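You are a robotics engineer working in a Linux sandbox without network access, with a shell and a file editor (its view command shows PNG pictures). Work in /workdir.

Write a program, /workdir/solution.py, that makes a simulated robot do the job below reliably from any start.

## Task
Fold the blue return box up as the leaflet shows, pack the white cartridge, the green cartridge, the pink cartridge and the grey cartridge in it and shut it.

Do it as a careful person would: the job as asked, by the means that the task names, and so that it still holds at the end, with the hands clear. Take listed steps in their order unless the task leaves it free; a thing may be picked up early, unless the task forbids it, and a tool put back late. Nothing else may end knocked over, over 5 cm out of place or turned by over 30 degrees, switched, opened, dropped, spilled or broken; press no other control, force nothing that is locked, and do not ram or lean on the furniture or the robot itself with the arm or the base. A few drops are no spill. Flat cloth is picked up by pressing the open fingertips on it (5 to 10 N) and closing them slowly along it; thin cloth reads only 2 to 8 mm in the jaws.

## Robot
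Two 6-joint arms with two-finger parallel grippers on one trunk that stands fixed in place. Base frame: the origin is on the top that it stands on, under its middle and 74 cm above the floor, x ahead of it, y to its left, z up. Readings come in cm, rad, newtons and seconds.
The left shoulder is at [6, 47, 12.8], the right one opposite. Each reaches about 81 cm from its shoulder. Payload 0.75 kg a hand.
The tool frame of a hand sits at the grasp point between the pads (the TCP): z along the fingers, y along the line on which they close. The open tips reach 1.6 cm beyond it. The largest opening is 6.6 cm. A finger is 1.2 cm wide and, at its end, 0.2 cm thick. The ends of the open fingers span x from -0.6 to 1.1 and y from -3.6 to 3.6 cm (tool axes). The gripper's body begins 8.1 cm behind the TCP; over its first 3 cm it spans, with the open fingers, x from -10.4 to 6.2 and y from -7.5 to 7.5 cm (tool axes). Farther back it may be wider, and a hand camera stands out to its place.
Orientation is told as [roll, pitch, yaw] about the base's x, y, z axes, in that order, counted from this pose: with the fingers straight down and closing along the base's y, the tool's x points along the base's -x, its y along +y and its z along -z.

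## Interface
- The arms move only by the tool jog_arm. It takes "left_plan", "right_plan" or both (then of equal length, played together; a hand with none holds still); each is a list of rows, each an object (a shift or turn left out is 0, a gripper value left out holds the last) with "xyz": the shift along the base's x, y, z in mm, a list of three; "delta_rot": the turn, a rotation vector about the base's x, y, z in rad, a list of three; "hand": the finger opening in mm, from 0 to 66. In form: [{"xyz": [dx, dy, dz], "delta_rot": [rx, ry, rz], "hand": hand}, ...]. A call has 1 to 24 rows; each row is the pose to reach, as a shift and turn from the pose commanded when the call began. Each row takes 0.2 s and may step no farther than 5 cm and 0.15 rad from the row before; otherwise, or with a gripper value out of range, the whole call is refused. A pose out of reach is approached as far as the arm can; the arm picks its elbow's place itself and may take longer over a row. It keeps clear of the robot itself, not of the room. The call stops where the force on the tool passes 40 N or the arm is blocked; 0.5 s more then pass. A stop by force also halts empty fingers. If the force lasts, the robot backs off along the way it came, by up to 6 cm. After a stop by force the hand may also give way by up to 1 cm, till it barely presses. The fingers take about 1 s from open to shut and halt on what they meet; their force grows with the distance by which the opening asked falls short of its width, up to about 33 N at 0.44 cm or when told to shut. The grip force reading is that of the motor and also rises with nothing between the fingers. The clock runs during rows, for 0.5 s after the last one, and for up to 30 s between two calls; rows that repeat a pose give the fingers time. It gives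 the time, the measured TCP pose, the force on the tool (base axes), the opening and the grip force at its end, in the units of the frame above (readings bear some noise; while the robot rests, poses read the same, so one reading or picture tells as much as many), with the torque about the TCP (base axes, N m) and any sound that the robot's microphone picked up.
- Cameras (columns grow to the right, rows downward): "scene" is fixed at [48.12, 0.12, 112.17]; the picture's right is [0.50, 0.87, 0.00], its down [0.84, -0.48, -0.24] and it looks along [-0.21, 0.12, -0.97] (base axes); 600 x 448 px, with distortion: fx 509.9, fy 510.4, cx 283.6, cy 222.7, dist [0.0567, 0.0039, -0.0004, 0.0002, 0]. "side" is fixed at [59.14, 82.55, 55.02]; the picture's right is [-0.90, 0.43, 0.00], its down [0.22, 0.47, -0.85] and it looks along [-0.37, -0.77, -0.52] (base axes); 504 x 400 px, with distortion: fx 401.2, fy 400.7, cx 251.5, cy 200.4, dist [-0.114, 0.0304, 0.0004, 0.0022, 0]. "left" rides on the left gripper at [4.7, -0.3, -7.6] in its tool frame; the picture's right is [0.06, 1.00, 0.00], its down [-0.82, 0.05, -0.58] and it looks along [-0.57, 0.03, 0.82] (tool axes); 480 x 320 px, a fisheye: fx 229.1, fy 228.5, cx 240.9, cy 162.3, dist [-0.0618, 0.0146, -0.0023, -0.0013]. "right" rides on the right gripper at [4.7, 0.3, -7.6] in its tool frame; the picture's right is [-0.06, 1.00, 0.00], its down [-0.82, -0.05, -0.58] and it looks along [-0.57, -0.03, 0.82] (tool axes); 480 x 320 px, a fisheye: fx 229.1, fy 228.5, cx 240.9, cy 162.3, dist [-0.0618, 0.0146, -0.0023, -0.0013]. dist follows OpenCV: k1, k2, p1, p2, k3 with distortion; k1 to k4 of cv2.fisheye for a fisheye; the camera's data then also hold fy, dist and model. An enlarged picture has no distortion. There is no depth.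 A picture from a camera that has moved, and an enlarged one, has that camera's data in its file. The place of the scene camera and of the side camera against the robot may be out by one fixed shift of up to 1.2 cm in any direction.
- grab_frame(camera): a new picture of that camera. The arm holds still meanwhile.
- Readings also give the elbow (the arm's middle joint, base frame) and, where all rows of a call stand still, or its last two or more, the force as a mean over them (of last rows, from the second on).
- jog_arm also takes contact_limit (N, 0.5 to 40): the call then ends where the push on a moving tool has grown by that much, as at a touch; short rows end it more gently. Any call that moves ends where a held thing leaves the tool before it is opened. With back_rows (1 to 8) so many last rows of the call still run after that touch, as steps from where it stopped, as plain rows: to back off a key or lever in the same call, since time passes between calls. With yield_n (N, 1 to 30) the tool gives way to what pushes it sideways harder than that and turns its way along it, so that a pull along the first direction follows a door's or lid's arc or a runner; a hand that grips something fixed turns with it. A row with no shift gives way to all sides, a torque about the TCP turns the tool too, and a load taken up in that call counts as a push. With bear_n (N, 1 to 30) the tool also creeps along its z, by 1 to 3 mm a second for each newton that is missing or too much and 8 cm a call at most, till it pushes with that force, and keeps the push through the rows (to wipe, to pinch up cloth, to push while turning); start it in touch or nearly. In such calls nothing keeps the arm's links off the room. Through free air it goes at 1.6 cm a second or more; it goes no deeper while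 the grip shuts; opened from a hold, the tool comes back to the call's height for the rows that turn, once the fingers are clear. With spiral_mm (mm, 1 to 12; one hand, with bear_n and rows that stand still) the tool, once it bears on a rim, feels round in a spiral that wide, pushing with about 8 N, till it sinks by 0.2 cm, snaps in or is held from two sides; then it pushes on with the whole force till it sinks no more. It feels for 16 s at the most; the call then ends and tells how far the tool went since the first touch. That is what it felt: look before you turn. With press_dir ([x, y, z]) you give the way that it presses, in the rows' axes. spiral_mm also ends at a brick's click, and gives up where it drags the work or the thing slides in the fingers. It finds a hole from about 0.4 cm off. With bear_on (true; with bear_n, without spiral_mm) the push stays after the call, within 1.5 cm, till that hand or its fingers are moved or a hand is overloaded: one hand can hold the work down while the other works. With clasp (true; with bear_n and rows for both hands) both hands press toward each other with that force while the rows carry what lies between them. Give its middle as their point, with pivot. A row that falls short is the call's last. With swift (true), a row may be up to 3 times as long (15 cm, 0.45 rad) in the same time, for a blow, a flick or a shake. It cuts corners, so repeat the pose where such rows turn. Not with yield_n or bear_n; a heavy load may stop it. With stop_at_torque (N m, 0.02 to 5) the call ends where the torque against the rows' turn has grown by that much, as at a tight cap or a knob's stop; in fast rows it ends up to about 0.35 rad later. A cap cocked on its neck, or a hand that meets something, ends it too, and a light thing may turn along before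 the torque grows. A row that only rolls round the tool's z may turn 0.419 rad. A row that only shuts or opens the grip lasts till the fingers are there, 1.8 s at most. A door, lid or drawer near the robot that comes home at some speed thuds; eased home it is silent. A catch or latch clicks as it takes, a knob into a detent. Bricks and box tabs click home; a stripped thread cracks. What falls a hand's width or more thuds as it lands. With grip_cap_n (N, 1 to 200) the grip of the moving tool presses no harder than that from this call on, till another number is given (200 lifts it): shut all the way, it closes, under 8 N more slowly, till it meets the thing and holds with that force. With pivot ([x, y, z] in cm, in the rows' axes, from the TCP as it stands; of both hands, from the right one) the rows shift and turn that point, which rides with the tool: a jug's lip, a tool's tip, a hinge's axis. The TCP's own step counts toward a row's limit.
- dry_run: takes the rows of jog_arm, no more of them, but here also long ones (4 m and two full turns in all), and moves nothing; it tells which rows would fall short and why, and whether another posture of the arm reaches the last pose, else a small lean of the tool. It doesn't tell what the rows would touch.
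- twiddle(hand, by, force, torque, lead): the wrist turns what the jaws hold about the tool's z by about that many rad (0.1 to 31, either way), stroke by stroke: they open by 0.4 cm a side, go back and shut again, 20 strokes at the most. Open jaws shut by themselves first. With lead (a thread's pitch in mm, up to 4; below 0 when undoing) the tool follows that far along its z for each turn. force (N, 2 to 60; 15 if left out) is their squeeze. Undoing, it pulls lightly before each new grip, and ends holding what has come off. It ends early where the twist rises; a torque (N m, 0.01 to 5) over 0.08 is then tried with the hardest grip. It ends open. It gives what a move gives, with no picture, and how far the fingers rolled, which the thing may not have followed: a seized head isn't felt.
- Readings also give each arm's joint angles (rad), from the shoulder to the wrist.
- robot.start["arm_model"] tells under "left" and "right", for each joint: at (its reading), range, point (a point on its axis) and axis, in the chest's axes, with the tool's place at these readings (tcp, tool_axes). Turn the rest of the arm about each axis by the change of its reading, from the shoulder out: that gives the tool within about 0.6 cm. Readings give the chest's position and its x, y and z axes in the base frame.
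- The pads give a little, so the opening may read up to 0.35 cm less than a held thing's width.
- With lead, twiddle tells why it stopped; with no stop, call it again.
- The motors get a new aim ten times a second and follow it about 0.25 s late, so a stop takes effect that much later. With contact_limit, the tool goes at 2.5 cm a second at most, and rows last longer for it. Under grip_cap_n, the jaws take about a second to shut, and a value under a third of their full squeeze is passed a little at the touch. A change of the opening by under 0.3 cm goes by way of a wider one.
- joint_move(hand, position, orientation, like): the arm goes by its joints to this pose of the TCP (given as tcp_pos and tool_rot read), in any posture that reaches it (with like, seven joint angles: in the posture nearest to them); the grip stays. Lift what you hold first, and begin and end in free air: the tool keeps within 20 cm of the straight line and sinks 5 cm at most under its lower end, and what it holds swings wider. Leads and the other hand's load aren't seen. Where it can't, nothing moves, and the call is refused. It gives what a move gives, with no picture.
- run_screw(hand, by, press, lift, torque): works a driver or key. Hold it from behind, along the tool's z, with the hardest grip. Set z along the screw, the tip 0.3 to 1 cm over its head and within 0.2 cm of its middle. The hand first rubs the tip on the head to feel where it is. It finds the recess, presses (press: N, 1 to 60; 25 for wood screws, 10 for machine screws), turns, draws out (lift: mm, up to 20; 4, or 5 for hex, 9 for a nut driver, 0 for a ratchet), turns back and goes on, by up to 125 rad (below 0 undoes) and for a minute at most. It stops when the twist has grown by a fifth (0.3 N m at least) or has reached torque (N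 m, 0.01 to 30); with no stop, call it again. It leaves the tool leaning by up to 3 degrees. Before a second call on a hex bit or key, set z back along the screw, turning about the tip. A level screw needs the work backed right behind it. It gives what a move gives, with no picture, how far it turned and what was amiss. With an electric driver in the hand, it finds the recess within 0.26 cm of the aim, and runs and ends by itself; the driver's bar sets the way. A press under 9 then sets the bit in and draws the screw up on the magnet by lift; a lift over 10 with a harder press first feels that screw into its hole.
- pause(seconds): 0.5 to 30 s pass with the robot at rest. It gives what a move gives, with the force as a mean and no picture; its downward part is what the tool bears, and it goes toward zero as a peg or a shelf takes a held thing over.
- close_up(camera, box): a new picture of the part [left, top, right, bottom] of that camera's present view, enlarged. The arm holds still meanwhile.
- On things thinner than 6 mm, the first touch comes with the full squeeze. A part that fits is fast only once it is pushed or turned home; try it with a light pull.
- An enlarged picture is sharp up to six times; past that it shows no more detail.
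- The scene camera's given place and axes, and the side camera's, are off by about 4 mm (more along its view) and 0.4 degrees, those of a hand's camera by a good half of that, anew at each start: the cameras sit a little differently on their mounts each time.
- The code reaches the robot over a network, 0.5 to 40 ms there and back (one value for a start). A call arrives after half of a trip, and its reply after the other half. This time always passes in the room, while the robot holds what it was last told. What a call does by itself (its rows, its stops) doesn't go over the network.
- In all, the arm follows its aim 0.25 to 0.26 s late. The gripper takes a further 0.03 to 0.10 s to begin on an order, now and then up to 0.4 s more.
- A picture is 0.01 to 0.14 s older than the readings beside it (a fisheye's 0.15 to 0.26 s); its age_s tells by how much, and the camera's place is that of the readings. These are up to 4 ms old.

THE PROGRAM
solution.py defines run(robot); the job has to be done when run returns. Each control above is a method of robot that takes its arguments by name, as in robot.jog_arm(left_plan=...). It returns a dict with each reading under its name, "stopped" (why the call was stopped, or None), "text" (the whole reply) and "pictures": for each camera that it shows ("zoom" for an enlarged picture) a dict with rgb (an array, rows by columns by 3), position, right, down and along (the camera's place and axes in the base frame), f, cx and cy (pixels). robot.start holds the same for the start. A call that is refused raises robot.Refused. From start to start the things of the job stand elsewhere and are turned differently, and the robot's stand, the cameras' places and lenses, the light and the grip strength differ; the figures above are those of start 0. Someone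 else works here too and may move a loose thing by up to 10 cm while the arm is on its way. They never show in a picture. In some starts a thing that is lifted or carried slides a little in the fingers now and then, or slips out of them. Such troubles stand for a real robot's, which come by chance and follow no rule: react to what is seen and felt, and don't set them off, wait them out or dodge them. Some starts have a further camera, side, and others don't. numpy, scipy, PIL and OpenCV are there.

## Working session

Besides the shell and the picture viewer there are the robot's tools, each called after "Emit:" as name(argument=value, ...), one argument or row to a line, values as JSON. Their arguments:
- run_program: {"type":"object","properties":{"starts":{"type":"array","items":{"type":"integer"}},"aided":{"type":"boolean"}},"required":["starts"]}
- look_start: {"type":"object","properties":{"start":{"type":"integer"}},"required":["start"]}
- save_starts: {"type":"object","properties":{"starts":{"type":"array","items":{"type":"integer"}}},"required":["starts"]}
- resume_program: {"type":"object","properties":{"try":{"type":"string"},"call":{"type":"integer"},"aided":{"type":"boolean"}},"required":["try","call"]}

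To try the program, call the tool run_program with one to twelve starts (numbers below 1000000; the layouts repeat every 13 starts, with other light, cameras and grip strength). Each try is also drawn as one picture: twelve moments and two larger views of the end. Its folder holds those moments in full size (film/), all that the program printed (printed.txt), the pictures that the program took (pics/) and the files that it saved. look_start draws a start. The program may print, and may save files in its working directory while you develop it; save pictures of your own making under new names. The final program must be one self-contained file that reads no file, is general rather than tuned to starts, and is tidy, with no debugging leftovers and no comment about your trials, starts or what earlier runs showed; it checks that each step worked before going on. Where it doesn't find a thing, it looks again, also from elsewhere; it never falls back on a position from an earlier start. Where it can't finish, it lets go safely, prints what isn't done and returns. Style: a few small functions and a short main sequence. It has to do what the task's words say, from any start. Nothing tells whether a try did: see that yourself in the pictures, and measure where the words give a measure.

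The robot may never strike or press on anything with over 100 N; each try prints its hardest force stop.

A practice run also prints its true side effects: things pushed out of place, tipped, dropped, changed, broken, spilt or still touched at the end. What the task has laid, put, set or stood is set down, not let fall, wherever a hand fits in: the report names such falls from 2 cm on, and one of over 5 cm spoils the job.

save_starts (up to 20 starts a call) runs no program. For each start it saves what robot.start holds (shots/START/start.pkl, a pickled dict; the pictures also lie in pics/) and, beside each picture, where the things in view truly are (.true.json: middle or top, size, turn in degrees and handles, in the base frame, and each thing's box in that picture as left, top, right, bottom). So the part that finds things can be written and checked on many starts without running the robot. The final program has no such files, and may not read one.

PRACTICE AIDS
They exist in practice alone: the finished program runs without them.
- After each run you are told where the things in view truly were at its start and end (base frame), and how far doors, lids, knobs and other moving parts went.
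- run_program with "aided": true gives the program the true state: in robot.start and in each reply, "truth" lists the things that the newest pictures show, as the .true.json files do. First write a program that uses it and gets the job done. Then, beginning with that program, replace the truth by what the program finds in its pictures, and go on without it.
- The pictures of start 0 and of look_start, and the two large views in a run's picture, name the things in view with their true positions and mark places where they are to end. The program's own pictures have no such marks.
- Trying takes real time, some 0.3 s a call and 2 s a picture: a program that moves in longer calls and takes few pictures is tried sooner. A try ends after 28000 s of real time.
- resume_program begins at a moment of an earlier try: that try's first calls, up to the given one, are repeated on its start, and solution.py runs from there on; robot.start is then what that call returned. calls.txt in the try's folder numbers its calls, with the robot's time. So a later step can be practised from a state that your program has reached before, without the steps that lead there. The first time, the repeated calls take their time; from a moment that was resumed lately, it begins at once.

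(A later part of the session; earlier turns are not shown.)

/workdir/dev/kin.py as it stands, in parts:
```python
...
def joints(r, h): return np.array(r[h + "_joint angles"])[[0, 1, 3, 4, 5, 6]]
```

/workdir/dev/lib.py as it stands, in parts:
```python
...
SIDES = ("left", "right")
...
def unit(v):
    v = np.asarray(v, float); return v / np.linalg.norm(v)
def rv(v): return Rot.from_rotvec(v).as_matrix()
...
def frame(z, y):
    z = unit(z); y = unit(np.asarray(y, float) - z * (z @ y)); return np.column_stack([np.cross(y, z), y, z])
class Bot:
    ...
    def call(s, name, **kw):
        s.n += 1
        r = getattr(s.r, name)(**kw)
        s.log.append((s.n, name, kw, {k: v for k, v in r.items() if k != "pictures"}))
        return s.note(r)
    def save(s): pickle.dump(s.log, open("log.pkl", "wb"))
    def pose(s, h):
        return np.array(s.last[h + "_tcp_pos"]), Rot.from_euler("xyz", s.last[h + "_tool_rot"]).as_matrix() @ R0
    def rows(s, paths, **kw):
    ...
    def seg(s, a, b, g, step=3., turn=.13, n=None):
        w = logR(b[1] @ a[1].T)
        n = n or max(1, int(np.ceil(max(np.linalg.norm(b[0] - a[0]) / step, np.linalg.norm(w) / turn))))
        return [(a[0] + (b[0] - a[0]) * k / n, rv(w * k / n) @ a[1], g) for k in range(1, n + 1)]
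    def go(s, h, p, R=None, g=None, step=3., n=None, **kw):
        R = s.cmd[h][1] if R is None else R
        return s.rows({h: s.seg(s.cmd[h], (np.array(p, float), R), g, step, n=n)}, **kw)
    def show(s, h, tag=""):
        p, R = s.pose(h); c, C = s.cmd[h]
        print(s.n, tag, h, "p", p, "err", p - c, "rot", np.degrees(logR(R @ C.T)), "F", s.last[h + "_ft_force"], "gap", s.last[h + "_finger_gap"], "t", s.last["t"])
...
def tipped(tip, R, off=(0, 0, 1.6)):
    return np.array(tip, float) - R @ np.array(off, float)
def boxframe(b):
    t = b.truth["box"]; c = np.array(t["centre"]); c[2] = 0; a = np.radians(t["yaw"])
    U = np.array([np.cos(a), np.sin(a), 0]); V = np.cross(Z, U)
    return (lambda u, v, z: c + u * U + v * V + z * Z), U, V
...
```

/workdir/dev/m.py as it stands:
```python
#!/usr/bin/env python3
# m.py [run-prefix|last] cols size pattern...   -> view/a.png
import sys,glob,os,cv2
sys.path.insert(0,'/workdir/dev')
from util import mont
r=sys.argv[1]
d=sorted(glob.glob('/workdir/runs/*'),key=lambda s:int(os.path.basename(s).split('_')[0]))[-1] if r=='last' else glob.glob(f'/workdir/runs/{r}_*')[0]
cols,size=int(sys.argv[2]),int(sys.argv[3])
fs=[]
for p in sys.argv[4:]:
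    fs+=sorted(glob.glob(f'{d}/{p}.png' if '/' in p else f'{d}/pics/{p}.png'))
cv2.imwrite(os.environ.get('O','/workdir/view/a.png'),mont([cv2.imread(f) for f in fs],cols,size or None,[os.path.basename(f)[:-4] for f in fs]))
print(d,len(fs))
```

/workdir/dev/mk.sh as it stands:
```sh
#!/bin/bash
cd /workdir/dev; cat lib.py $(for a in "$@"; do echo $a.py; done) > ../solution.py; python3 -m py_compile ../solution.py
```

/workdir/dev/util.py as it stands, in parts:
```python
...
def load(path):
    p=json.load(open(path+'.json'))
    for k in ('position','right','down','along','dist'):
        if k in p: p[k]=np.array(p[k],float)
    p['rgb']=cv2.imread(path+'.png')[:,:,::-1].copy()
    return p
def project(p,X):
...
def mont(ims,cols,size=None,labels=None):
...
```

View /workdir/view/a.png

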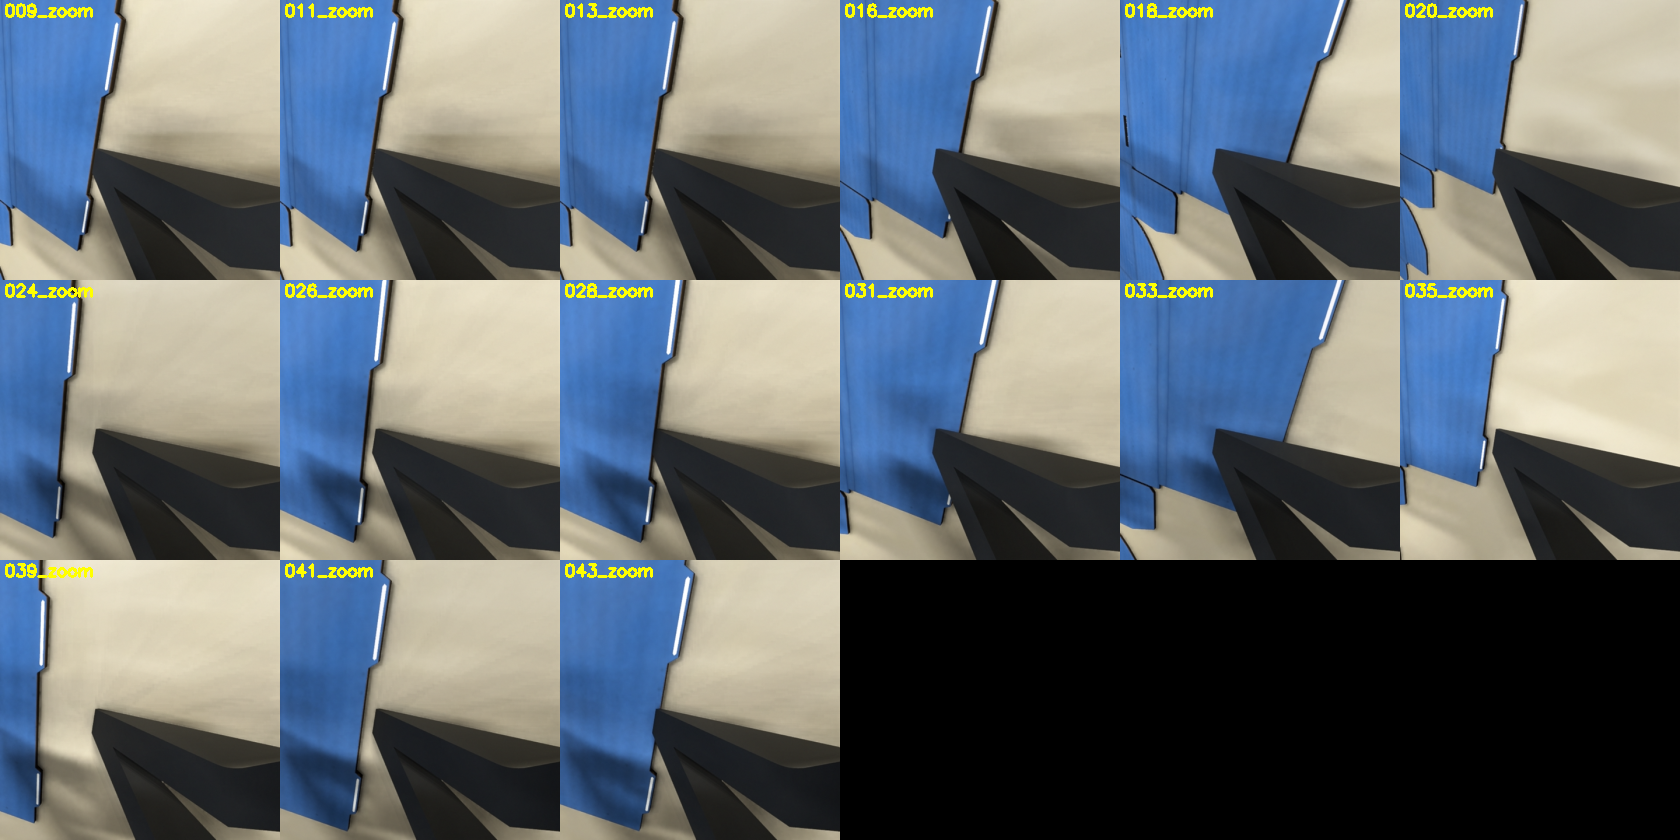

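```bash
cd /workdir
cat > dev/top.py <<'EOF'
from util import *
ims=[]
S=5
xs=np.arange(-20*S,56*S)/S; ys=np.arange(-60*S,66*S)/S
yy,xx=np.meshgrid(ys,xs)
X=np.stack([xx,yy,0*xx],-1)
for i in range(13):
    p=load(f'/workdir/shots/{i}/pics/000_scene'); uv=project(p,X).astype(np.float32)
    im=cv2.remap(p['rgb'],uv[...,0],uv[...,1],cv2.INTER_LINEAR)[:,:,::-1].copy()
    g=im.astype(float).mean(2); out=[]
    for y in (-15,0,15,30):
        col=g[:,int((y+60)*S)-5:int((y+60)*S)+5].mean(1); d=col[:-2]-col[2:]; d[:int(56*S)]=0
        out.append(round(float(xs[np.argmax(d)+1]),1))
    print(i,out)
    for x in range(0,51,10): cv2.line(im,(0,(x+20)*S),(im.shape[1],(x+20)*S),(0,0,255),1)
    for y in range(-40,61,20): cv2.line(im,((y+60)*S,0),((y+60)*S,im.shape[0]),(0,0,255),1)
    ims.append(im)
cv2.imwrite('/workdir/view/a.png',mont(ims,4,460,list(range(13))))
EOF
cd dev; python3 top.py
```

```text
0 [42.2, 42.4, 42.2, 42.4]
1 [41.8, 41.8, 41.6, 41.6]
2 [42.6, 42.6, 42.6, 42.6]
3 [52.2, 52.2, 52.2, 52.4]
4 [47.6, 47.6, 47.6, 47.6]
5 [43.0, 43.0, 42.8, 42.8]
6 [42.4, 42.4, 42.4, 42.4]
7 [43.2, 43.0, 43.0, 43.0]
8 [43.0, 43.0, 43.2, 43.2]
9 [42.0, 42.0, 42.0, 42.0]
10 [45.8, 42.6, 42.4, 42.4]
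11 [43.8, 43.8, 44.0, 44.0]
12 [42.4, 38.8, 42.4, 42.6]
```

View /workdir/view/a.png

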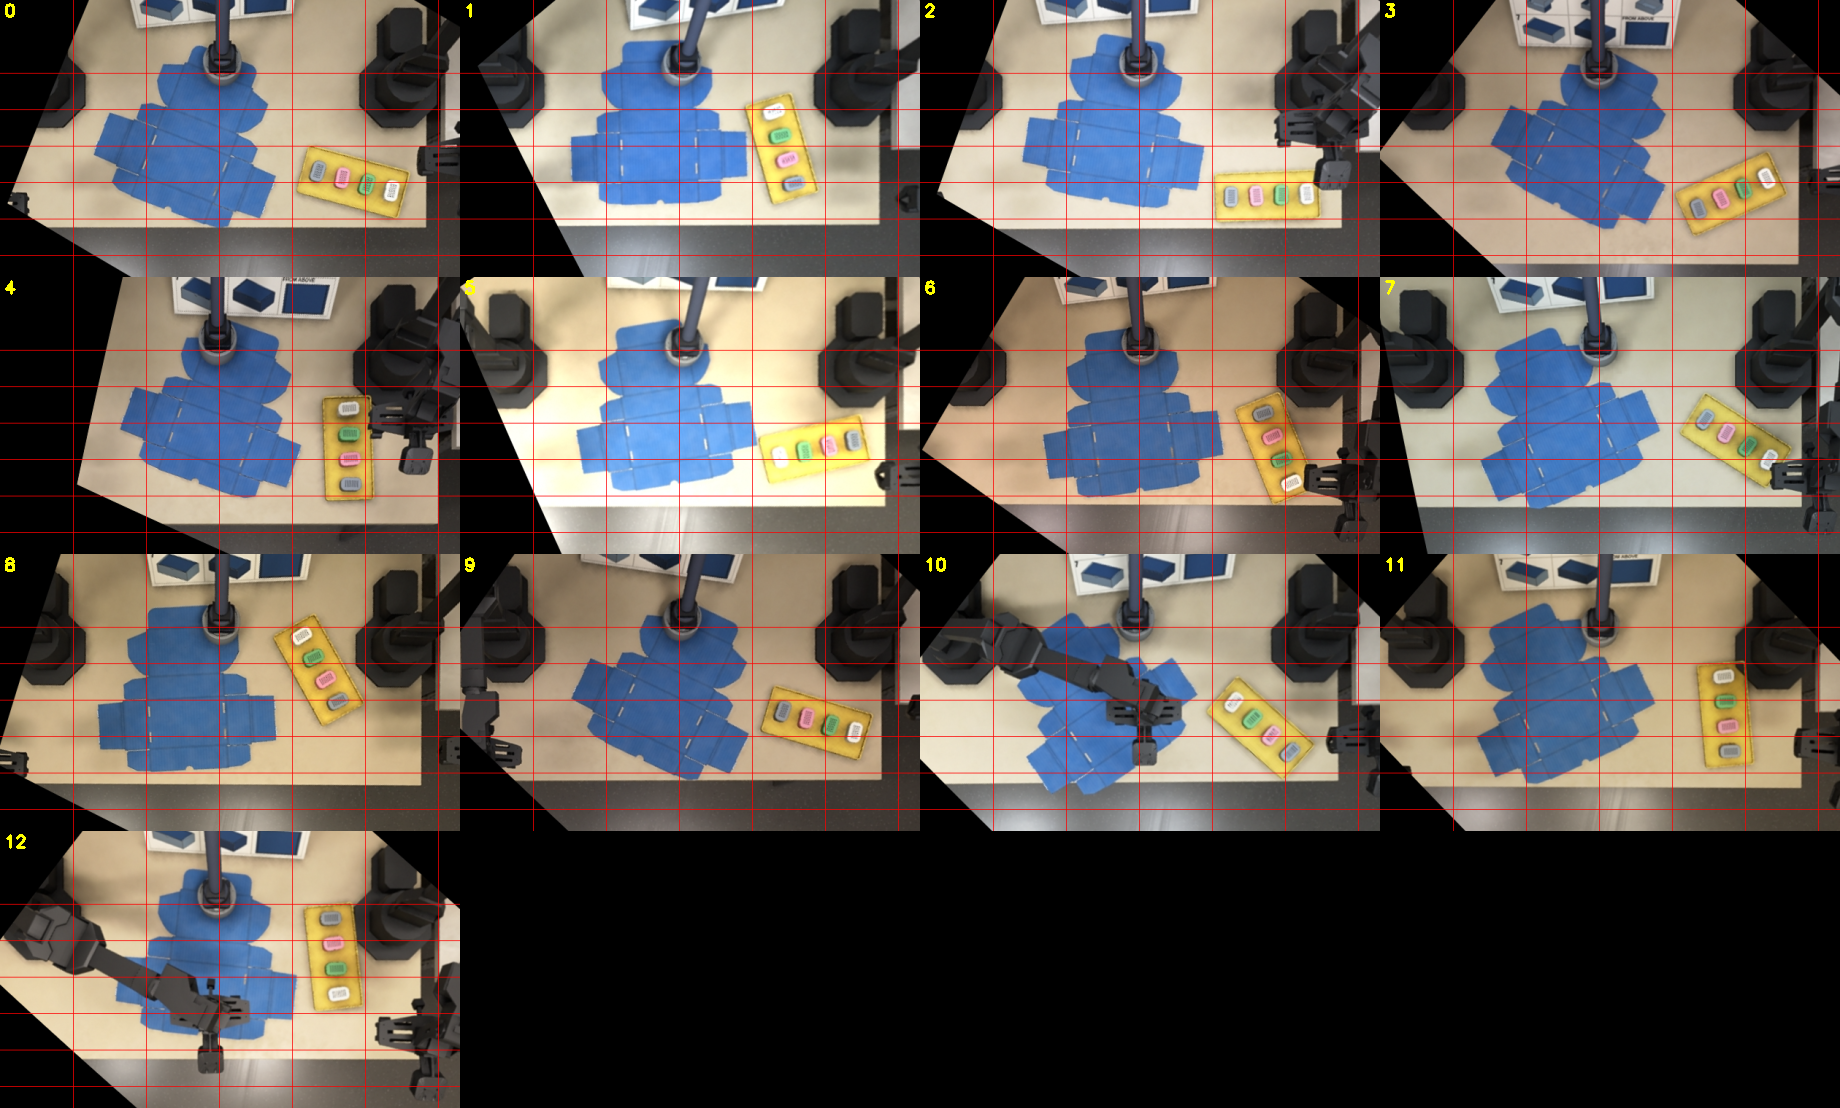

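```bash
cd /workdir; cat > dev/e7.py <<'EOF'
def run(robot):
    b = Bot(robot); B, U, V = boxframe(b)
    L, h = "left", "right"
    RL = frame(-Z - .3 * U, -V)
    b.go(L, B(0, 0, 20), RL, g=6.6); b.go(L, tipped(B(0, 0, 2), RL)); b.go(L, tipped(B(0, 0, -1.2), RL), n=5)
    b.go(L, b.cmd[L][0] - 6 * V + 4 * U, n=12); b.show(L); b.call("grab_frame", camera="scene"); B, U, V = boxframe(b)
    off = (0.25, 3.3, 1.6)
    def look(tag):
        r = b.call("close_up", camera=h, box=[230, 60, 410, 180])
        s = {t["name"][16:]: t["now"] for t in r["truth"] if "now" in t}
        print(b.n, tag, "tip", (b.pose(h)[0] + b.pose(h)[1] @ off - B(0, 0, 0)) @ np.c_[U, V, Z], [s.get("left " + k) for k in ("inner wall", "wall top", "outer wall")], b.last[h + "_ft_force"], b.last[L + "_ft_force"], b.truth["box"]["centre"])
    for deg in (58, 40):
        t = np.radians(deg)
        R = frame(-Z * np.cos(t) + U * np.sin(t), -U - Z)
        T = lambda u, v, z: tipped(B(u, v, z), R, off)
        b.go(h, T(-25.5, 0, 6), R, g=6.6)
        b.go(h, T(-25.2, 0, -.9), n=6); look("down")
        for k in range(4):
            b.go(L, b.cmd[L][0] - 1.1 * U, n=3); look("drag")
        p, R = b.cmd[h]
        b.rows({h: [(p + u * U + z * Z, R, None) for u, z in ((.2, 1.2), (.4, 2.2), (.6, 3.2))]}); look("up")
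        b.go(h, p - 2 * U + 6 * Z, n=3); look("off")
        b.go(L, b.cmd[L][0] + 4.4 * U, n=6); b.call("grab_frame", camera="scene")
        B, U, V = boxframe(b)
    b.save()
EOF
dev/mk.sh e7
```

```text
(no output)
```

Emit:
run_program(
  starts=[1],
  aided=true,
)

```text
start 1: the program ran to its end; ended at 38 s after 39 calls; force stops 0; side effects: filter box is still touched; picture: runs/009_start1/film.png
truly, at the start (base frame, cm): blue return box middle [24.1, -5.6, 0.2], turned 91.0 degrees; white cartridge middle [12.6, 25.0, 1.5], turned -71.0 degrees; blue return box inside top [23.7, -5.6, 0.3], turned 91.0 degrees; green cartridge middle [19.0, 26.8, 1.5], turned -77.0 degrees; pink cartridge middle [25.5, 28.7, 1.5], turned -71.0 degrees; grey cartridge middle [31.9, 30.5, 1.5], turned -77.0 degrees; blue return box left inner wall middle [24.7, -26.5, 0.2], turned to 0.0 degrees (shut 90.0, open 0.0); small filter tray middle [22.3, 27.8, 0.6], turned -74.0 degrees; blue return box left wall top middle [24.6, -23.0, 0.2], turned to 0.0 degrees (shut 90.0, open 0.0); blue return box left front ear middle [34.1, -18.8, 0.2], turned to -0.0 degrees (shut 90.0, open 0.0); blue return box left outer wall middle [24.5, -19.6, 0.2], turned to 0.0 degrees (shut 90.0, open 0.0); blue return box right inner wall middle [23.6, 15.4, 0.2], turned to 0.0 degrees (shut 90.0, open 0.0); blue return box left back ear middle [14.8, -19.3, 0.2], turned to 0.0 degrees (shut 90.0, open 0.0); blue return box right wall top middle [23.7, 11.9, 0.2], turned to 0.0 degrees (shut 90.0, open 0.0); blue return box right front ear middle [33.5, 8.2, 0.2], turned to -0.0 degrees (shut 90.0, open 0.0)
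truly, at the end (base frame, cm): blue return box middle [28.8, -1.9, 0.2], turned 93.0 degrees; white cartridge middle [12.4, 25.8, 1.5], turned -72.0 degrees; blue return box inside top [28.4, -1.9, 0.3], turned 93.0 degrees; green cartridge middle [18.9, 27.6, 1.5], turned -78.0 degrees; pink cartridge middle [25.4, 29.3, 1.5], turned -72.0 degrees; grey cartridge middle [31.9, 31.0, 1.5], turned -78.0 degrees; blue return box front wall middle [38.6, -1.5, 0.2], turned to 0.2 degrees (shut 90.0, open 0.0); blue return box left inner wall middle [29.8, -22.8, 0.3], turned to 0.2 degrees (shut 90.0, open 0.0); blue return box back wall middle [19.0, -2.4, 0.2], turned to 0.1 degrees (shut 90.0, open 0.0); blue return box left wall top middle [29.6, -19.4, 0.2], turned to 0.0 degrees (shut 90.0, open 0.0); blue return box left outer wall middle [29.4, -15.9, 0.2], turned to 0.5 degrees (shut 90.0, open 0.0); blue return box right outer wall middle [28.2, 12.1, 0.2], turned to 0.0 degrees (shut 90.0, open 0.0); blue return box left front ear middle [39.1, -15.0, 0.2], turned to 0.0 degrees (shut 90.0, open 0.0); blue return box right front ear middle [37.9, 12.0, 0.2], turned to 0.0 degrees (shut 90.0, open 0.0); blue return box left back ear middle [19.7, -15.8, 0.2], turned to 0.0 degrees (shut 90.0, open 0.0); blue return box right back ear middle [18.5, 11.1, 0.2], turned to 0.0 degrees (shut 90.0, open 0.0)
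truly, parts that move: blue return box left inner wall turns from 90 (shut) to 0 (open) degrees: 0 at the start, 0 to 6.4 on the way, 0.2 at the end; blue return box left wall top turns from 90 (shut) to 0 (open) degrees: 0 at the start, 0 to 6.6 on the way, 0 at the end; blue return box left front ear turns from 90 (shut) to 0 (open) degrees: -0 at the start, -0 to -0 on the way, 0 at the end; blue return box left outer wall turns from 90 (shut) to 0 (open) degrees: 0 at the start, 0 to 2.7 on the way, 0.5 at the end; blue return box right inner wall turns from 90 (shut) to 0 (open) degrees: 0 at the start, 0 to 0 on the way, 0 at the end; blue return box left back ear turns from 90 (shut) to 0 (open) degrees: 0 at the start, 0 to 0 on the way, 0 at the end; blue return box right wall top turns from 90 (shut) to 0 (open) degrees: 0 at the start, 0 to 0.2 on the way, 0.2 at the end; blue return box right front ear turns from 90 (shut) to 0 (open) degrees: -0 at the start, -0 to -0 on the way, 0 at the end
4  left p [28.83 -2.45  2.2 ] err [-1.19 -1.41  1.87] rot [-3.02  0.34 -0.51] F [0.5, -11.6, 11.4] gap 6.59 t 10.4
8 down tip [-25.31  -0.12  -0.07] [0.0, 0.0, 0.2] [1.2, -6.5, 15.2] [-3.0, -8.4, 16.9] [28.5, -3.4, 0.2]
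10 drag tip [-25.31  -0.11  -0.07] [0.0, 0.0, 0.1] [0.8, -6.8, 14.7] [-11.3, 16.5, 15.7] [28.9, -3.6, 0.2]
12 drag tip [-25.32  -0.12  -0.07] [0.0, 0.0, 0.1] [-0.4, -6.8, 15.4] [-9.6, 17.7, 15.8] [29.5, -4.5, 0.2]
14 drag tip [-25.32  -0.12  -0.07] [0.0, 0.0, 0.0] [-0.4, -6.7, 14.2] [-12.5, 28.9, 20.2] [29.7, -4.9, 0.2]
16 drag tip [-25.32  -0.11  -0.07] [0.0, 0.0, 0.0] [-1.0, -6.1, 14.2] [-10.0, 28.5, 19.1] [29.7, -4.9, 0.2]
18 up tip [-25.17   0.1    2.01] [6.4, 6.6, 2.7] [0.8, -6.3, -8.0] [-7.5, 22.6, 18.0] [29.7, -5.0, 0.2]
20 off tip [-27.21   0.53   4.7 ] [0.2, 0.0, 0.0] [-2.1, 1.4, -8.7] [-5.7, 18.5, 18.1] [29.7, -5.1, 0.2]
25 down tip [-25.1   -0.21   0.02] [0.2, 0.0, 0.3] [-0.1, -6.1, 17.0] [6.0, -17.8, 15.6] [29.0, -2.5, 0.2]
27 drag tip [-25.11  -0.2    0.01] [0.2, 0.0, 0.3] [0.6, -6.2, 16.1] [-10.8, 17.7, 15.0] [29.1, -2.6, 0.2]
29 drag tip [-25.1  -0.2   0. ] [0.2, 0.0, 0.0] [0.1, -6.8, 16.7] [-6.9, 18.9, 16.5] [29.6, -3.5, 0.2]
31 drag tip [-25.08  -0.24  -0.01] [0.2, 0.0, 0.1] [0.3, -5.7, 14.2] [-10.0, 26.0, 18.4] [29.6, -3.7, 0.2]
33 drag tip [-25.09  -0.24  -0.01] [0.2, 0.0, 0.1] [0.3, -5.4, 14.0] [-10.7, 28.0, 18.3] [29.6, -3.8, 0.2]
35 up tip [-24.93   0.63   1.56] [0.2, 0.0, 0.0] [-1.8, -0.2, -9.0] [-5.5, 18.4, 17.4] [29.7, -3.9, 0.2]
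37 off tip [-27.2    0.64   4.44] [0.2, 0.0, 0.0] [-1.6, 0.4, -8.9] [-4.5, 17.0, 17.7] [29.7, -3.9, 0.2]
```

```bash
cd /workdir; dev/m.py last 7 250 '*zoom'
```

```text
/workdir/runs/009_start1 14
```

View /workdir/view/a.png

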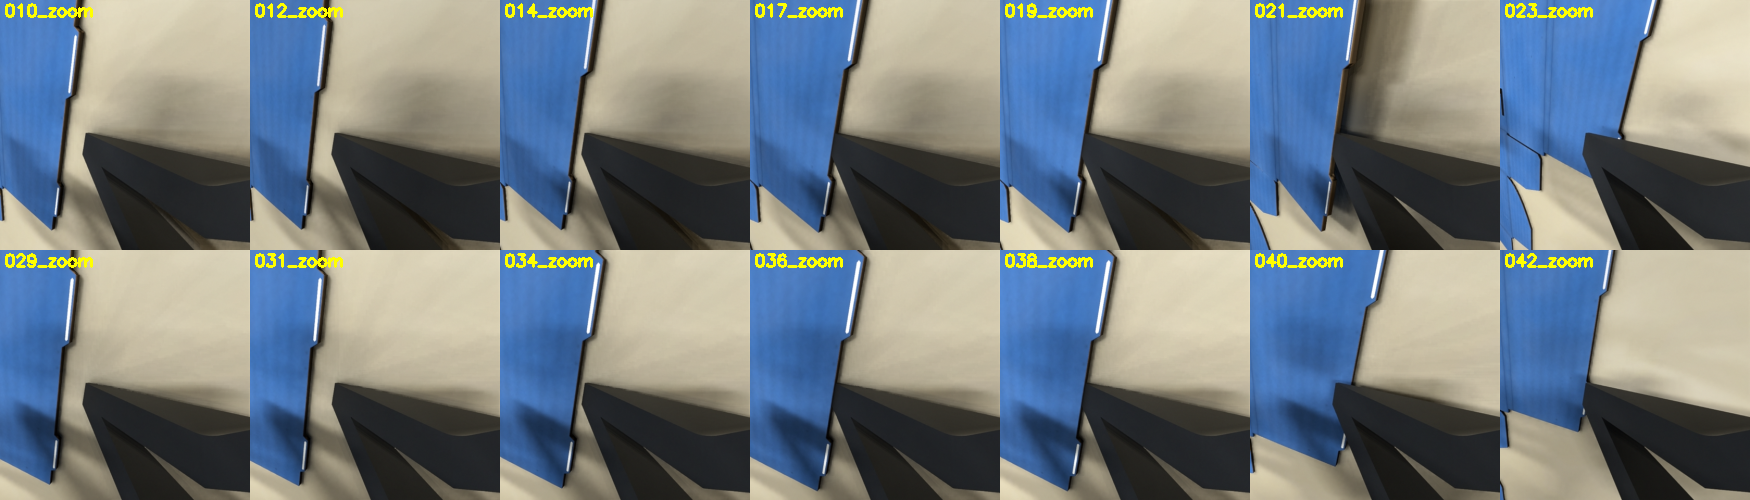

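```bash
cd /workdir
sed -n 15,19p runs/009_start1/calls.txt; cat > dev/e8.py <<'EOF'
def run(robot):
    b = Bot(robot); B, U, V = boxframe(b)
    L, h = "left", "right"
    off = (0.25, 3.3, 1.6)
    def look(tag, box=[150, 20, 450, 220]):
        r = b.call("close_up", camera=h, box=box)
        s = {t["name"][16:]: t["now"] for t in r["truth"] if "now" in t}
        print(b.n, tag, "tip", (b.pose(h)[0] + b.pose(h)[1] @ off - B(0, 0, 0)) @ np.c_[U, V, Z], [s.get("left " + k) for k in ("inner wall", "wall top", "outer wall")], b.last[h + "_ft_force"], b.truth["box"]["centre"])
    look("", [270, 90, 360, 150])
    b.call("pause", seconds=5); look("wait", [270, 90, 360, 150])
    p = b.cmd[h][0]
    b.go(h, p + 1.5 * U, n=4); look("in", [270, 90, 360, 150])
    for u, z in ((3, 1), (5, 2), (7, 2), (0, 0), (7, 2), (9.5, 3), (12, 3), (3, 2)):
        b.go(h, p + u * U + z * Z, step=1.5); look("go")
    b.call("pause", seconds=10); look("wait")
    b.save()
EOF
dev/mk.sh e8
```

```text
15 22.2 s jog_arm
16 22.3 s close_up
17 23.4 s jog_arm
18 23.4 s close_up
19 24.6 s jog_arm
```

Emit:
resume_program(
  try="runs/009_start1",
  call=17,
  aided=true,
)

```text
start 1: the program ran to its end; ended at 51 s after 24 calls; force stops 1, the hardest at 40 N; side effects: none; picture: runs/010_start1/film.png
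truly, at the start (base frame, cm): blue return box middle [24.1, -5.6, 0.2], turned 91.0 degrees; white cartridge middle [12.6, 25.0, 1.5], turned -71.0 degrees; blue return box inside top [23.7, -5.6, 0.3], turned 91.0 degrees; green cartridge middle [19.0, 26.8, 1.5], turned -77.0 degrees; pink cartridge middle [25.5, 28.7, 1.5], turned -71.0 degrees; grey cartridge middle [31.9, 30.5, 1.5], turned -77.0 degrees; blue return box left inner wall middle [24.7, -26.5, 0.2], turned to 0.0 degrees (shut 90.0, open 0.0); small filter tray middle [22.3, 27.8, 0.6], turned -74.0 degrees; blue return box left wall top middle [24.6, -23.0, 0.2], turned to 0.0 degrees (shut 90.0, open 0.0); blue return box left front ear middle [34.1, -18.8, 0.2], turned to -0.0 degrees (shut 90.0, open 0.0); blue return box left outer wall middle [24.5, -19.6, 0.2], turned to 0.0 degrees (shut 90.0, open 0.0); blue return box right inner wall middle [23.6, 15.4, 0.2], turned to 0.0 degrees (shut 90.0, open 0.0); blue return box left back ear middle [14.8, -19.3, 0.2], turned to 0.0 degrees (shut 90.0, open 0.0); blue return box right wall top middle [23.7, 11.9, 0.2], turned to 0.0 degrees (shut 90.0, open 0.0); blue return box right front ear middle [33.5, 8.2, 0.2], turned to -0.0 degrees (shut 90.0, open 0.0)
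truly, at the end (base frame, cm): blue return box middle [29.2, 1.1, 0.2], turned 92.0 degrees; white cartridge middle [12.0, 28.5, 1.5], turned -71.0 degrees; blue return box inside top [28.8, 1.1, 0.3], turned 92.0 degrees; green cartridge middle [18.5, 30.4, 1.5], turned -77.0 degrees; pink cartridge middle [24.9, 32.1, 1.5], turned -72.0 degrees; grey cartridge middle [31.4, 33.7, 1.5], turned -79.0 degrees; blue return box left outer wall middle [29.7, -12.9, 0.2], turned to 0.0 degrees (shut 90.0, open 0.0); blue return box left inner wall middle [29.9, -19.8, 0.2], turned to 0.1 degrees (shut 90.0, open 0.0); blue return box front wall middle [38.9, 1.5, 0.2], turned to 0.2 degrees (shut 90.0, open 0.0); blue return box left front ear middle [39.3, -12.0, 0.2], turned to 0.0 degrees (shut 90.0, open 0.0); blue return box left wall top middle [29.8, -16.4, 0.2], turned to 0.0 degrees (shut 90.0, open 0.0); blue return box back wall middle [19.4, 0.7, 0.2], turned to -0.0 degrees (shut 90.0, open 0.0); blue return box left back ear middle [20.0, -12.7, 0.2], turned to 0.0 degrees (shut 90.0, open 0.0); blue return box right outer wall middle [28.7, 15.1, 0.2], turned to 0.1 degrees (shut 90.0, open 0.0); blue return box right front ear middle [38.3, 14.9, 0.2], turned to 0.1 degrees (shut 90.0, open 0.0); blue return box lid middle [9.7, 0.4, 0.2], turned to 0.0 degrees (shut 90.0, open 0.0)
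truly, parts that move: blue return box left inner wall turns from 90 (shut) to 0 (open) degrees: 0 at the start, 0 to 7.3 on the way, 0.1 at the end; blue return box left wall top turns from 90 (shut) to 0 (open) degrees: 0 at the start, 0 to 7.4 on the way, 0 at the end; blue return box left front ear turns from 90 (shut) to 0 (open) degrees: -0 at the start, -0 to -0 on the way, 0 at the end; blue return box left outer wall turns from 90 (shut) to 0 (open) degrees: 0 at the start, 0 to 9.4 on the way, 0 at the end; blue return box right inner wall turns from 90 (shut) to 0 (open) degrees: 0 at the start, 0 to 0 on the way, 0 at the end; blue return box left back ear turns from 90 (shut) to 0 (open) degrees: 0 at the start, 0 to 0 on the way, 0 at the end; blue return box right wall top turns from 90 (shut) to 0 (open) degrees: 0 at the start, 0 to 0 on the way, -0 at the end; blue return box right front ear turns from 90 (shut) to 0 (open) degrees: -0 at the start, -0 to 0.1 on the way, 0.1 at the end
2  tip [-23.64   1.35   2.02] [6.4, 6.6, 2.7] [1.3, -6.8, -7.6] [29.7, -5.0, 0.2]
4 wait tip [-23.63   1.37   2.13] [7.3, 7.4, 2.3] [2.3, -7.2, -5.8] [29.7, -5.0, 0.2]
STOP 5 stopped in row 4 (left hand): the force on the tool passed its limit at 40 N (the readings are from after the stop); the commanded pose is now the measured one
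6 in tip [-23.12   1.     1.95] [5.8, 6.0, 2.9] [-3.9, -1.5, 0.8] [29.8, -4.5, 0.2]
8 go tip [-21.14   1.6    2.31] [5.8, 6.0, 4.4] [-0.5, -6.5, -7.4] [29.5, -2.5, 0.2]
10 go tip [-19.05   1.73   3.26] [6.0, 6.5, 8.2] [-0.8, -4.6, -8.1] [29.2, -0.7, 0.2]
12 go tip [-17.1    1.48   3.72] [6.8, 7.4, 9.4] [-5.0, -7.5, -0.9] [29.2, 1.1, 0.2]
14 go tip [-23.46   0.89   2.42] [0.1, 0.0, 0.0] [4.1, 1.8, 3.7] [29.2, 1.1, 0.2]
16 go tip [-17.18   2.01   3.3 ] [0.1, 0.0, 0.0] [-1.0, -3.3, -7.9] [29.2, 1.1, 0.2]
18 go tip [-14.67   1.85   4.28] [0.1, 0.0, 0.0] [-0.9, -1.4, -7.5] [29.2, 1.1, 0.2]
20 go tip [-12.06   1.41   5.06] [0.1, 0.0, 0.0] [-8.9, -7.1, 2.4] [29.2, 1.1, 0.2]
22 go tip [-20.43   1.3    3.86] [0.1, 0.0, 0.0] [10.0, 4.2, -4.7] [29.2, 1.1, 0.2]
24 wait tip [-20.59   1.45   3.87] [0.1, 0.0, 0.0] [5.5, 1.8, -5.8] [29.2, 1.1, 0.2]
```

```bash
cd /workdir; dev/m.py last 6 290 '*zoom'
```

```text
/workdir/runs/010_start1 12
```

View /workdir/view/a.png

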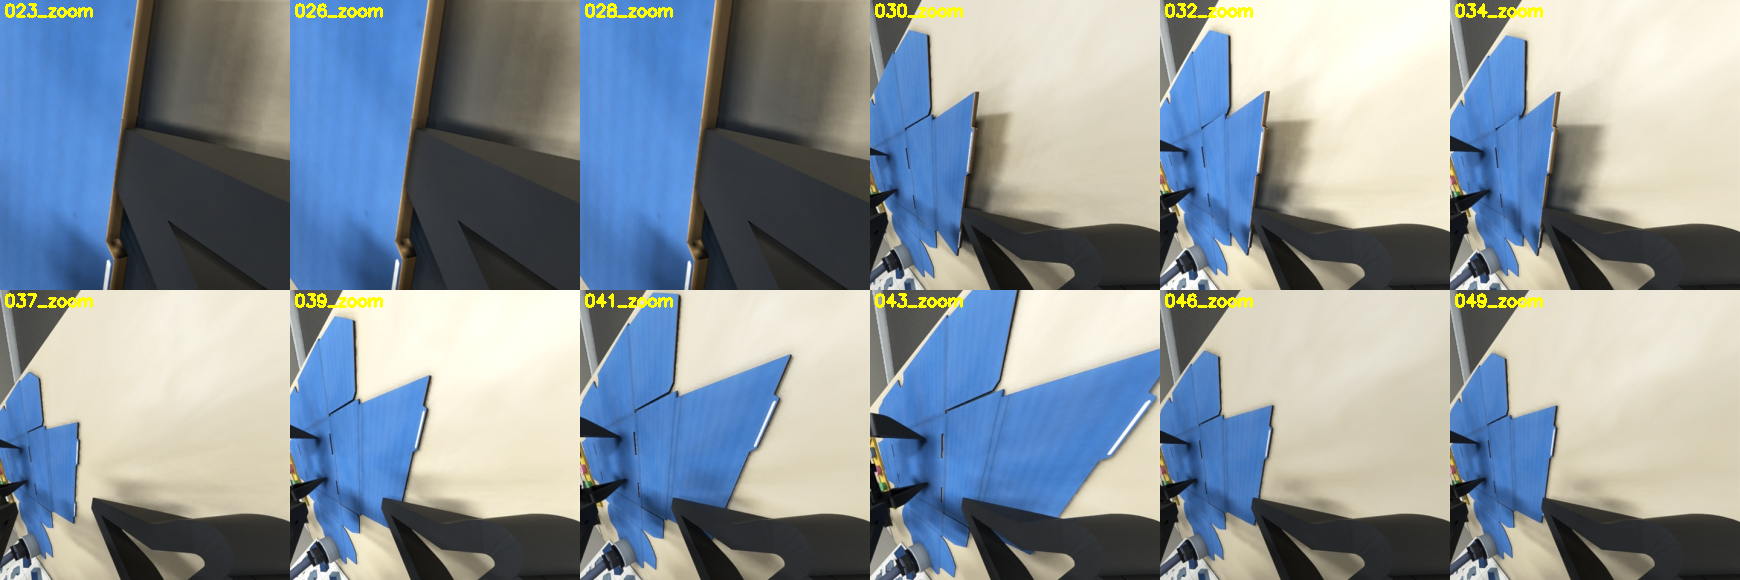

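```bash
cd /workdir; python3 - <<'EOF'
import cv2,numpy as np
a=cv2.imread('runs/010_start1/pics/023_zoom.png'); b=cv2.imread('runs/009_start1/pics/019_zoom.png'); c=cv2.imread('runs/009_start1/pics/038_zoom.png'); d=cv2.imread('runs/006_start1/pics/031_zoom.png')
g=lambda i:(255*(i/255.)**.55).astype(np.uint8)
z=lambda i,x,y,s:cv2.resize(g(i[y-s:y+s,x-s:x+s]),(420,420),interpolation=cv2.INTER_CUBIC)
cv2.imwrite('view/a.png',np.hstack([z(a,200,170,110),z(b,170,170,55),z(c,170,170,55),z(d,250,170,80)]))
EOF
```

```text
(no output)
```

View /workdir/view/a.png

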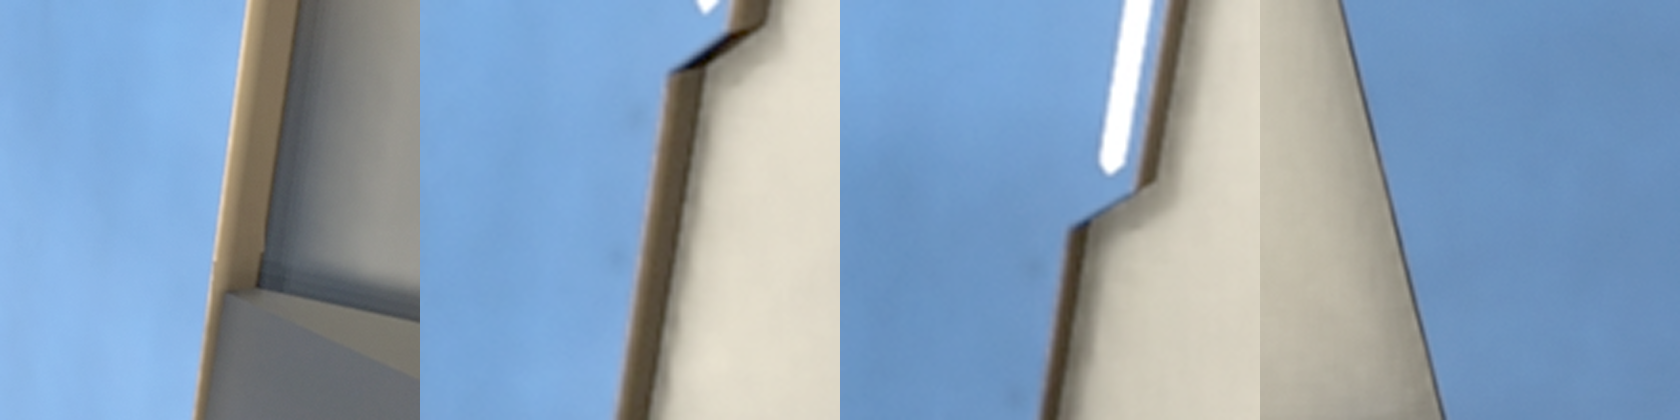

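```bash
cd /workdir; cat > dev/e8.py <<'EOF'
def run(robot):
    b = Bot(robot); B, U, V = boxframe(b)
    L, h = "left", "right"
    off = (0.25, 3.3, 1.6)
    def look(tag, box=[100, 0, 460, 240]):
        r = b.call("close_up", camera=h, box=box)
        s = {t["name"][16:]: t["now"] for t in r["truth"] if "now" in t}
        print(b.n, tag, "tip", (b.pose(h)[0] + b.pose(h)[1] @ off - B(0, 0, 0)) @ np.c_[U, V, Z], [s.get("left " + k) for k in ("inner wall", "wall top", "outer wall")], b.last[h + "_ft_force"], b.truth["box"]["centre"])
    p = b.cmd[h][0]
    b.rows({h: b.seg(b.cmd[h], (p + 1.5 * U + 2.5 * Z, b.cmd[h][1]), None, n=4), L: b.seg(b.cmd[L], (b.cmd[L][0] + 1. * U, b.cmd[L][1]), None, n=4)}); look("in")
    for u, z in ((3.5, 4), (-2, 2), (-2, -1.5), (3, -1.5), (6, 0), (9, 2), (0, 2), (9, 2), (12, 3), (15, 3), (0, 3)):
        b.go(h, p + u * U + z * Z, step=1.5); look("go")
    b.call("pause", seconds=10); look("wait")
    b.save()
EOF
dev/mk.sh e8
```

```text
(no output)
```

Emit:
resume_program(
  try="runs/009_start1",
  call=17,
  aided=true,
)

```text
start 1: the program ran to its end; ended at 52 s after 27 calls; force stops 1, the hardest at 40 N; side effects: filter box is still touched; picture: runs/011_start1/film.png
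truly, at the start (base frame, cm): blue return box middle [24.1, -5.6, 0.2], turned 91.0 degrees; white cartridge middle [12.6, 25.0, 1.5], turned -71.0 degrees; blue return box inside top [23.7, -5.6, 0.3], turned 91.0 degrees; green cartridge middle [19.0, 26.8, 1.5], turned -77.0 degrees; pink cartridge middle [25.5, 28.7, 1.5], turned -71.0 degrees; grey cartridge middle [31.9, 30.5, 1.5], turned -77.0 degrees; blue return box left inner wall middle [24.7, -26.5, 0.2], turned to 0.0 degrees (shut 90.0, open 0.0); small filter tray middle [22.3, 27.8, 0.6], turned -74.0 degrees; blue return box left wall top middle [24.6, -23.0, 0.2], turned to 0.0 degrees (shut 90.0, open 0.0); blue return box left front ear middle [34.1, -18.8, 0.2], turned to -0.0 degrees (shut 90.0, open 0.0); blue return box left outer wall middle [24.5, -19.6, 0.2], turned to 0.0 degrees (shut 90.0, open 0.0); blue return box right inner wall middle [23.6, 15.4, 0.2], turned to 0.0 degrees (shut 90.0, open 0.0); blue return box left back ear middle [14.8, -19.3, 0.2], turned to 0.0 degrees (shut 90.0, open 0.0); blue return box right wall top middle [23.7, 11.9, 0.2], turned to 0.0 degrees (shut 90.0, open 0.0); blue return box right front ear middle [33.5, 8.2, 0.2], turned to -0.0 degrees (shut 90.0, open 0.0)
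truly, at the end (base frame, cm): blue return box middle [29.5, -1.5, 0.2], turned 94.0 degrees; white cartridge middle [12.4, 26.0, 1.5], turned -72.0 degrees; blue return box inside top [29.1, -1.5, 0.3], turned 94.0 degrees; green cartridge middle [18.8, 27.8, 1.5], turned -78.0 degrees; pink cartridge middle [25.3, 29.5, 1.5], turned -72.0 degrees; grey cartridge middle [31.8, 31.2, 1.5], turned -78.0 degrees; blue return box left inner wall middle [30.8, -20.1, 6.4], turned to 16.2 degrees (shut 90.0, open 0.0); blue return box front wall middle [39.2, -0.8, 0.2], turned to 0.2 degrees (shut 90.0, open 0.0); blue return box left outer wall middle [30.4, -14.9, 1.9], turned to 33.7 degrees (shut 90.0, open 0.0); blue return box back wall middle [19.7, -2.2, 0.2], turned to -0.0 degrees (shut 90.0, open 0.0); blue return box left wall top middle [30.7, -17.8, 3.8], turned to 0.4 degrees (shut 90.0, open 0.0); blue return box left front ear middle [40.1, -14.2, 0.2], turned to 0.0 degrees (shut 90.0, open 0.0); blue return box left back ear middle [20.8, -15.6, 0.2], turned to 0.1 degrees (shut 90.0, open 0.0); blue return box right outer wall middle [28.5, 12.5, 0.2], turned to 0.0 degrees (shut 90.0, open 0.0); blue return box right front ear middle [38.2, 12.7, 0.2], turned to 0.0 degrees (shut 90.0, open 0.0); blue return box right back ear middle [18.9, 11.3, 0.2], turned to 0.0 degrees (shut 90.0, open 0.0)
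truly, parts that move: blue return box left inner wall turns from 90 (shut) to 0 (open) degrees: 0 at the start, 0 to 30 on the way, 16.2 at the end; blue return box left wall top turns from 90 (shut) to 0 (open) degrees: 0 at the start, 0 to 15.6 on the way, 0.4 at the end; blue return box left front ear turns from 90 (shut) to 0 (open) degrees: -0 at the start, -0 to -0 on the way, 0 at the end; blue return box left outer wall turns from 90 (shut) to 0 (open) degrees: 0 at the start, 0 to 74.9 on the way, 33.7 at the end; blue return box right inner wall turns from 90 (shut) to 0 (open) degrees: 0 at the start, 0 to 0 on the way, 0 at the end; blue return box left back ear turns from 90 (shut) to 0 (open) degrees: 0 at the start, 0 to 0.1 on the way, 0.1 at the end; blue return box right wall top turns from 90 (shut) to 0 (open) degrees: 0 at the start, 0 to 0 on the way, 0 at the end; blue return box right front ear turns from 90 (shut) to 0 (open) degrees: -0 at the start, -0 to -0 on the way, 0 at the end
3 in tip [-22.04   1.3    4.48] [30.0, 15.6, -0.0] [0.6, -6.9, -5.0] [29.7, -5.0, 0.2]
5 go tip [-19.8    1.92   5.79] [18.7, 0.0, 0.0] [-1.1, -1.8, -7.0] [29.7, -5.0, 0.2]
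7 go tip [-24.9    1.02   4.87] [18.7, 0.0, 0.0] [3.4, 1.9, 4.6] [29.7, -5.0, 0.2]
9 go tip [-24.94   1.1    1.56] [18.7, 0.0, 0.0] [4.1, -0.6, 5.8] [29.7, -5.0, 0.2]
11 go tip [-20.38   1.44   1.2 ] [20.5, 2.9, 2.3] [-1.4, -1.9, 4.6] [29.7, -5.0, 0.2]
13 go tip [-17.64   1.9    1.64] [20.8, 4.5, 14.3] [-0.5, -5.8, -9.6] [29.7, -5.0, 0.2]
15 go tip [-14.66   1.69   3.48] [19.3, 2.4, 43.9] [-0.4, -4.6, -8.3] [29.7, -5.0, 0.2]
17 go tip [-22.88   1.36   4.21] [18.9, 2.0, 17.5] [10.3, 3.0, -5.8] [29.7, -5.0, 0.2]
STOP 18 stopped in row 6 (right hand): the force on the tool passed its limit at 40 N (the readings are from after the stop); the commanded pose is now the measured one
19 go tip [-15.3    1.16   4.58] [20.6, 0.4, 42.6] [-0.8, -4.4, -1.5] [29.7, -4.3, 0.2]
21 go tip [-11.96   1.25   5.56] [20.4, 1.3, 54.5] [-4.9, -11.7, 3.4] [29.4, -2.0, 0.2]
23 go tip [-8.88  1.38  5.2 ] [19.8, 1.2, 74.9] [-8.2, -9.9, 4.2] [29.5, -1.5, 0.2]
25 go tip [-23.33   1.12   4.92] [16.2, 0.4, 33.7] [10.4, 2.4, -5.6] [29.5, -1.5, 0.2]
27 wait tip [-23.46   1.33   4.88] [16.2, 0.4, 33.7] [5.1, 1.9, -4.9] [29.5, -1.5, 0.2]
```

```bash
cd /workdir; dev/m.py last 7 260 '*zoom'
```

```text
/workdir/runs/011_start1 13
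```

View /workdir/view/a.png

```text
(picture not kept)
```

```bash
cd /workdir
cat > dev/e9.py <<'EOF'
def run(robot):
    b = Bot(robot); rng = np.random.default_rng(0)
    K = {h: Kin(robot.start["arm_model"][h], np.array([0, 0, 12.8])) for h in SIDES}
    out = []
    for i in range(60):
        T = {}
        for h, s in (("left", 1), ("right", -1)):
            if i % 3 == 0:
                p = np.array([rng.uniform(22, 42), s * rng.uniform(9, 20), rng.uniform(12, 20)])
                z = unit([rng.uniform(-.4, .4), -s * rng.uniform(0.2, 1.), -1]); R = frame(z, rv(z * rng.uniform(-.8, .8)) @ np.array([s, 0, 0.]))
            else:
                d = 3 if i % 3 == 1 else .7
                p = b.cmd[h][0] + rng.uniform(-d, d, 3); R = b.cmd[h][1]
            T[h] = (p, R)
        n = max(len(b.seg(b.cmd[h], T[h], None, 1.5, .08)) for h in SIDES)
        paths = {h: b.seg(b.cmd[h], T[h], None, n=n) for h in SIDES}
        q0 = {h: joints(b.last, h) for h in SIDES}
        r = b.rows(paths)
        for h in SIDES:
            q = q0[h]; qs = []
            for p, R, _ in paths[h]: q, _ = K[h].ik(p, R, q); qs.append(q)
            qm, _ = K[h].ik(*b.pose(h), joints(r, h))
            out.append((h, i, q0[h], np.array(qs), qm, b.pose(h), T[h], r["stopped"], r[h + "_ft_force"]))
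            if i % 6 == 0: b.call("grab_frame", camera=h)
    pickle.dump(out, open("arm.pkl", "wb")); b.save()
EOF
dev/mk.sh kin e9
```

```text
(no output)
```

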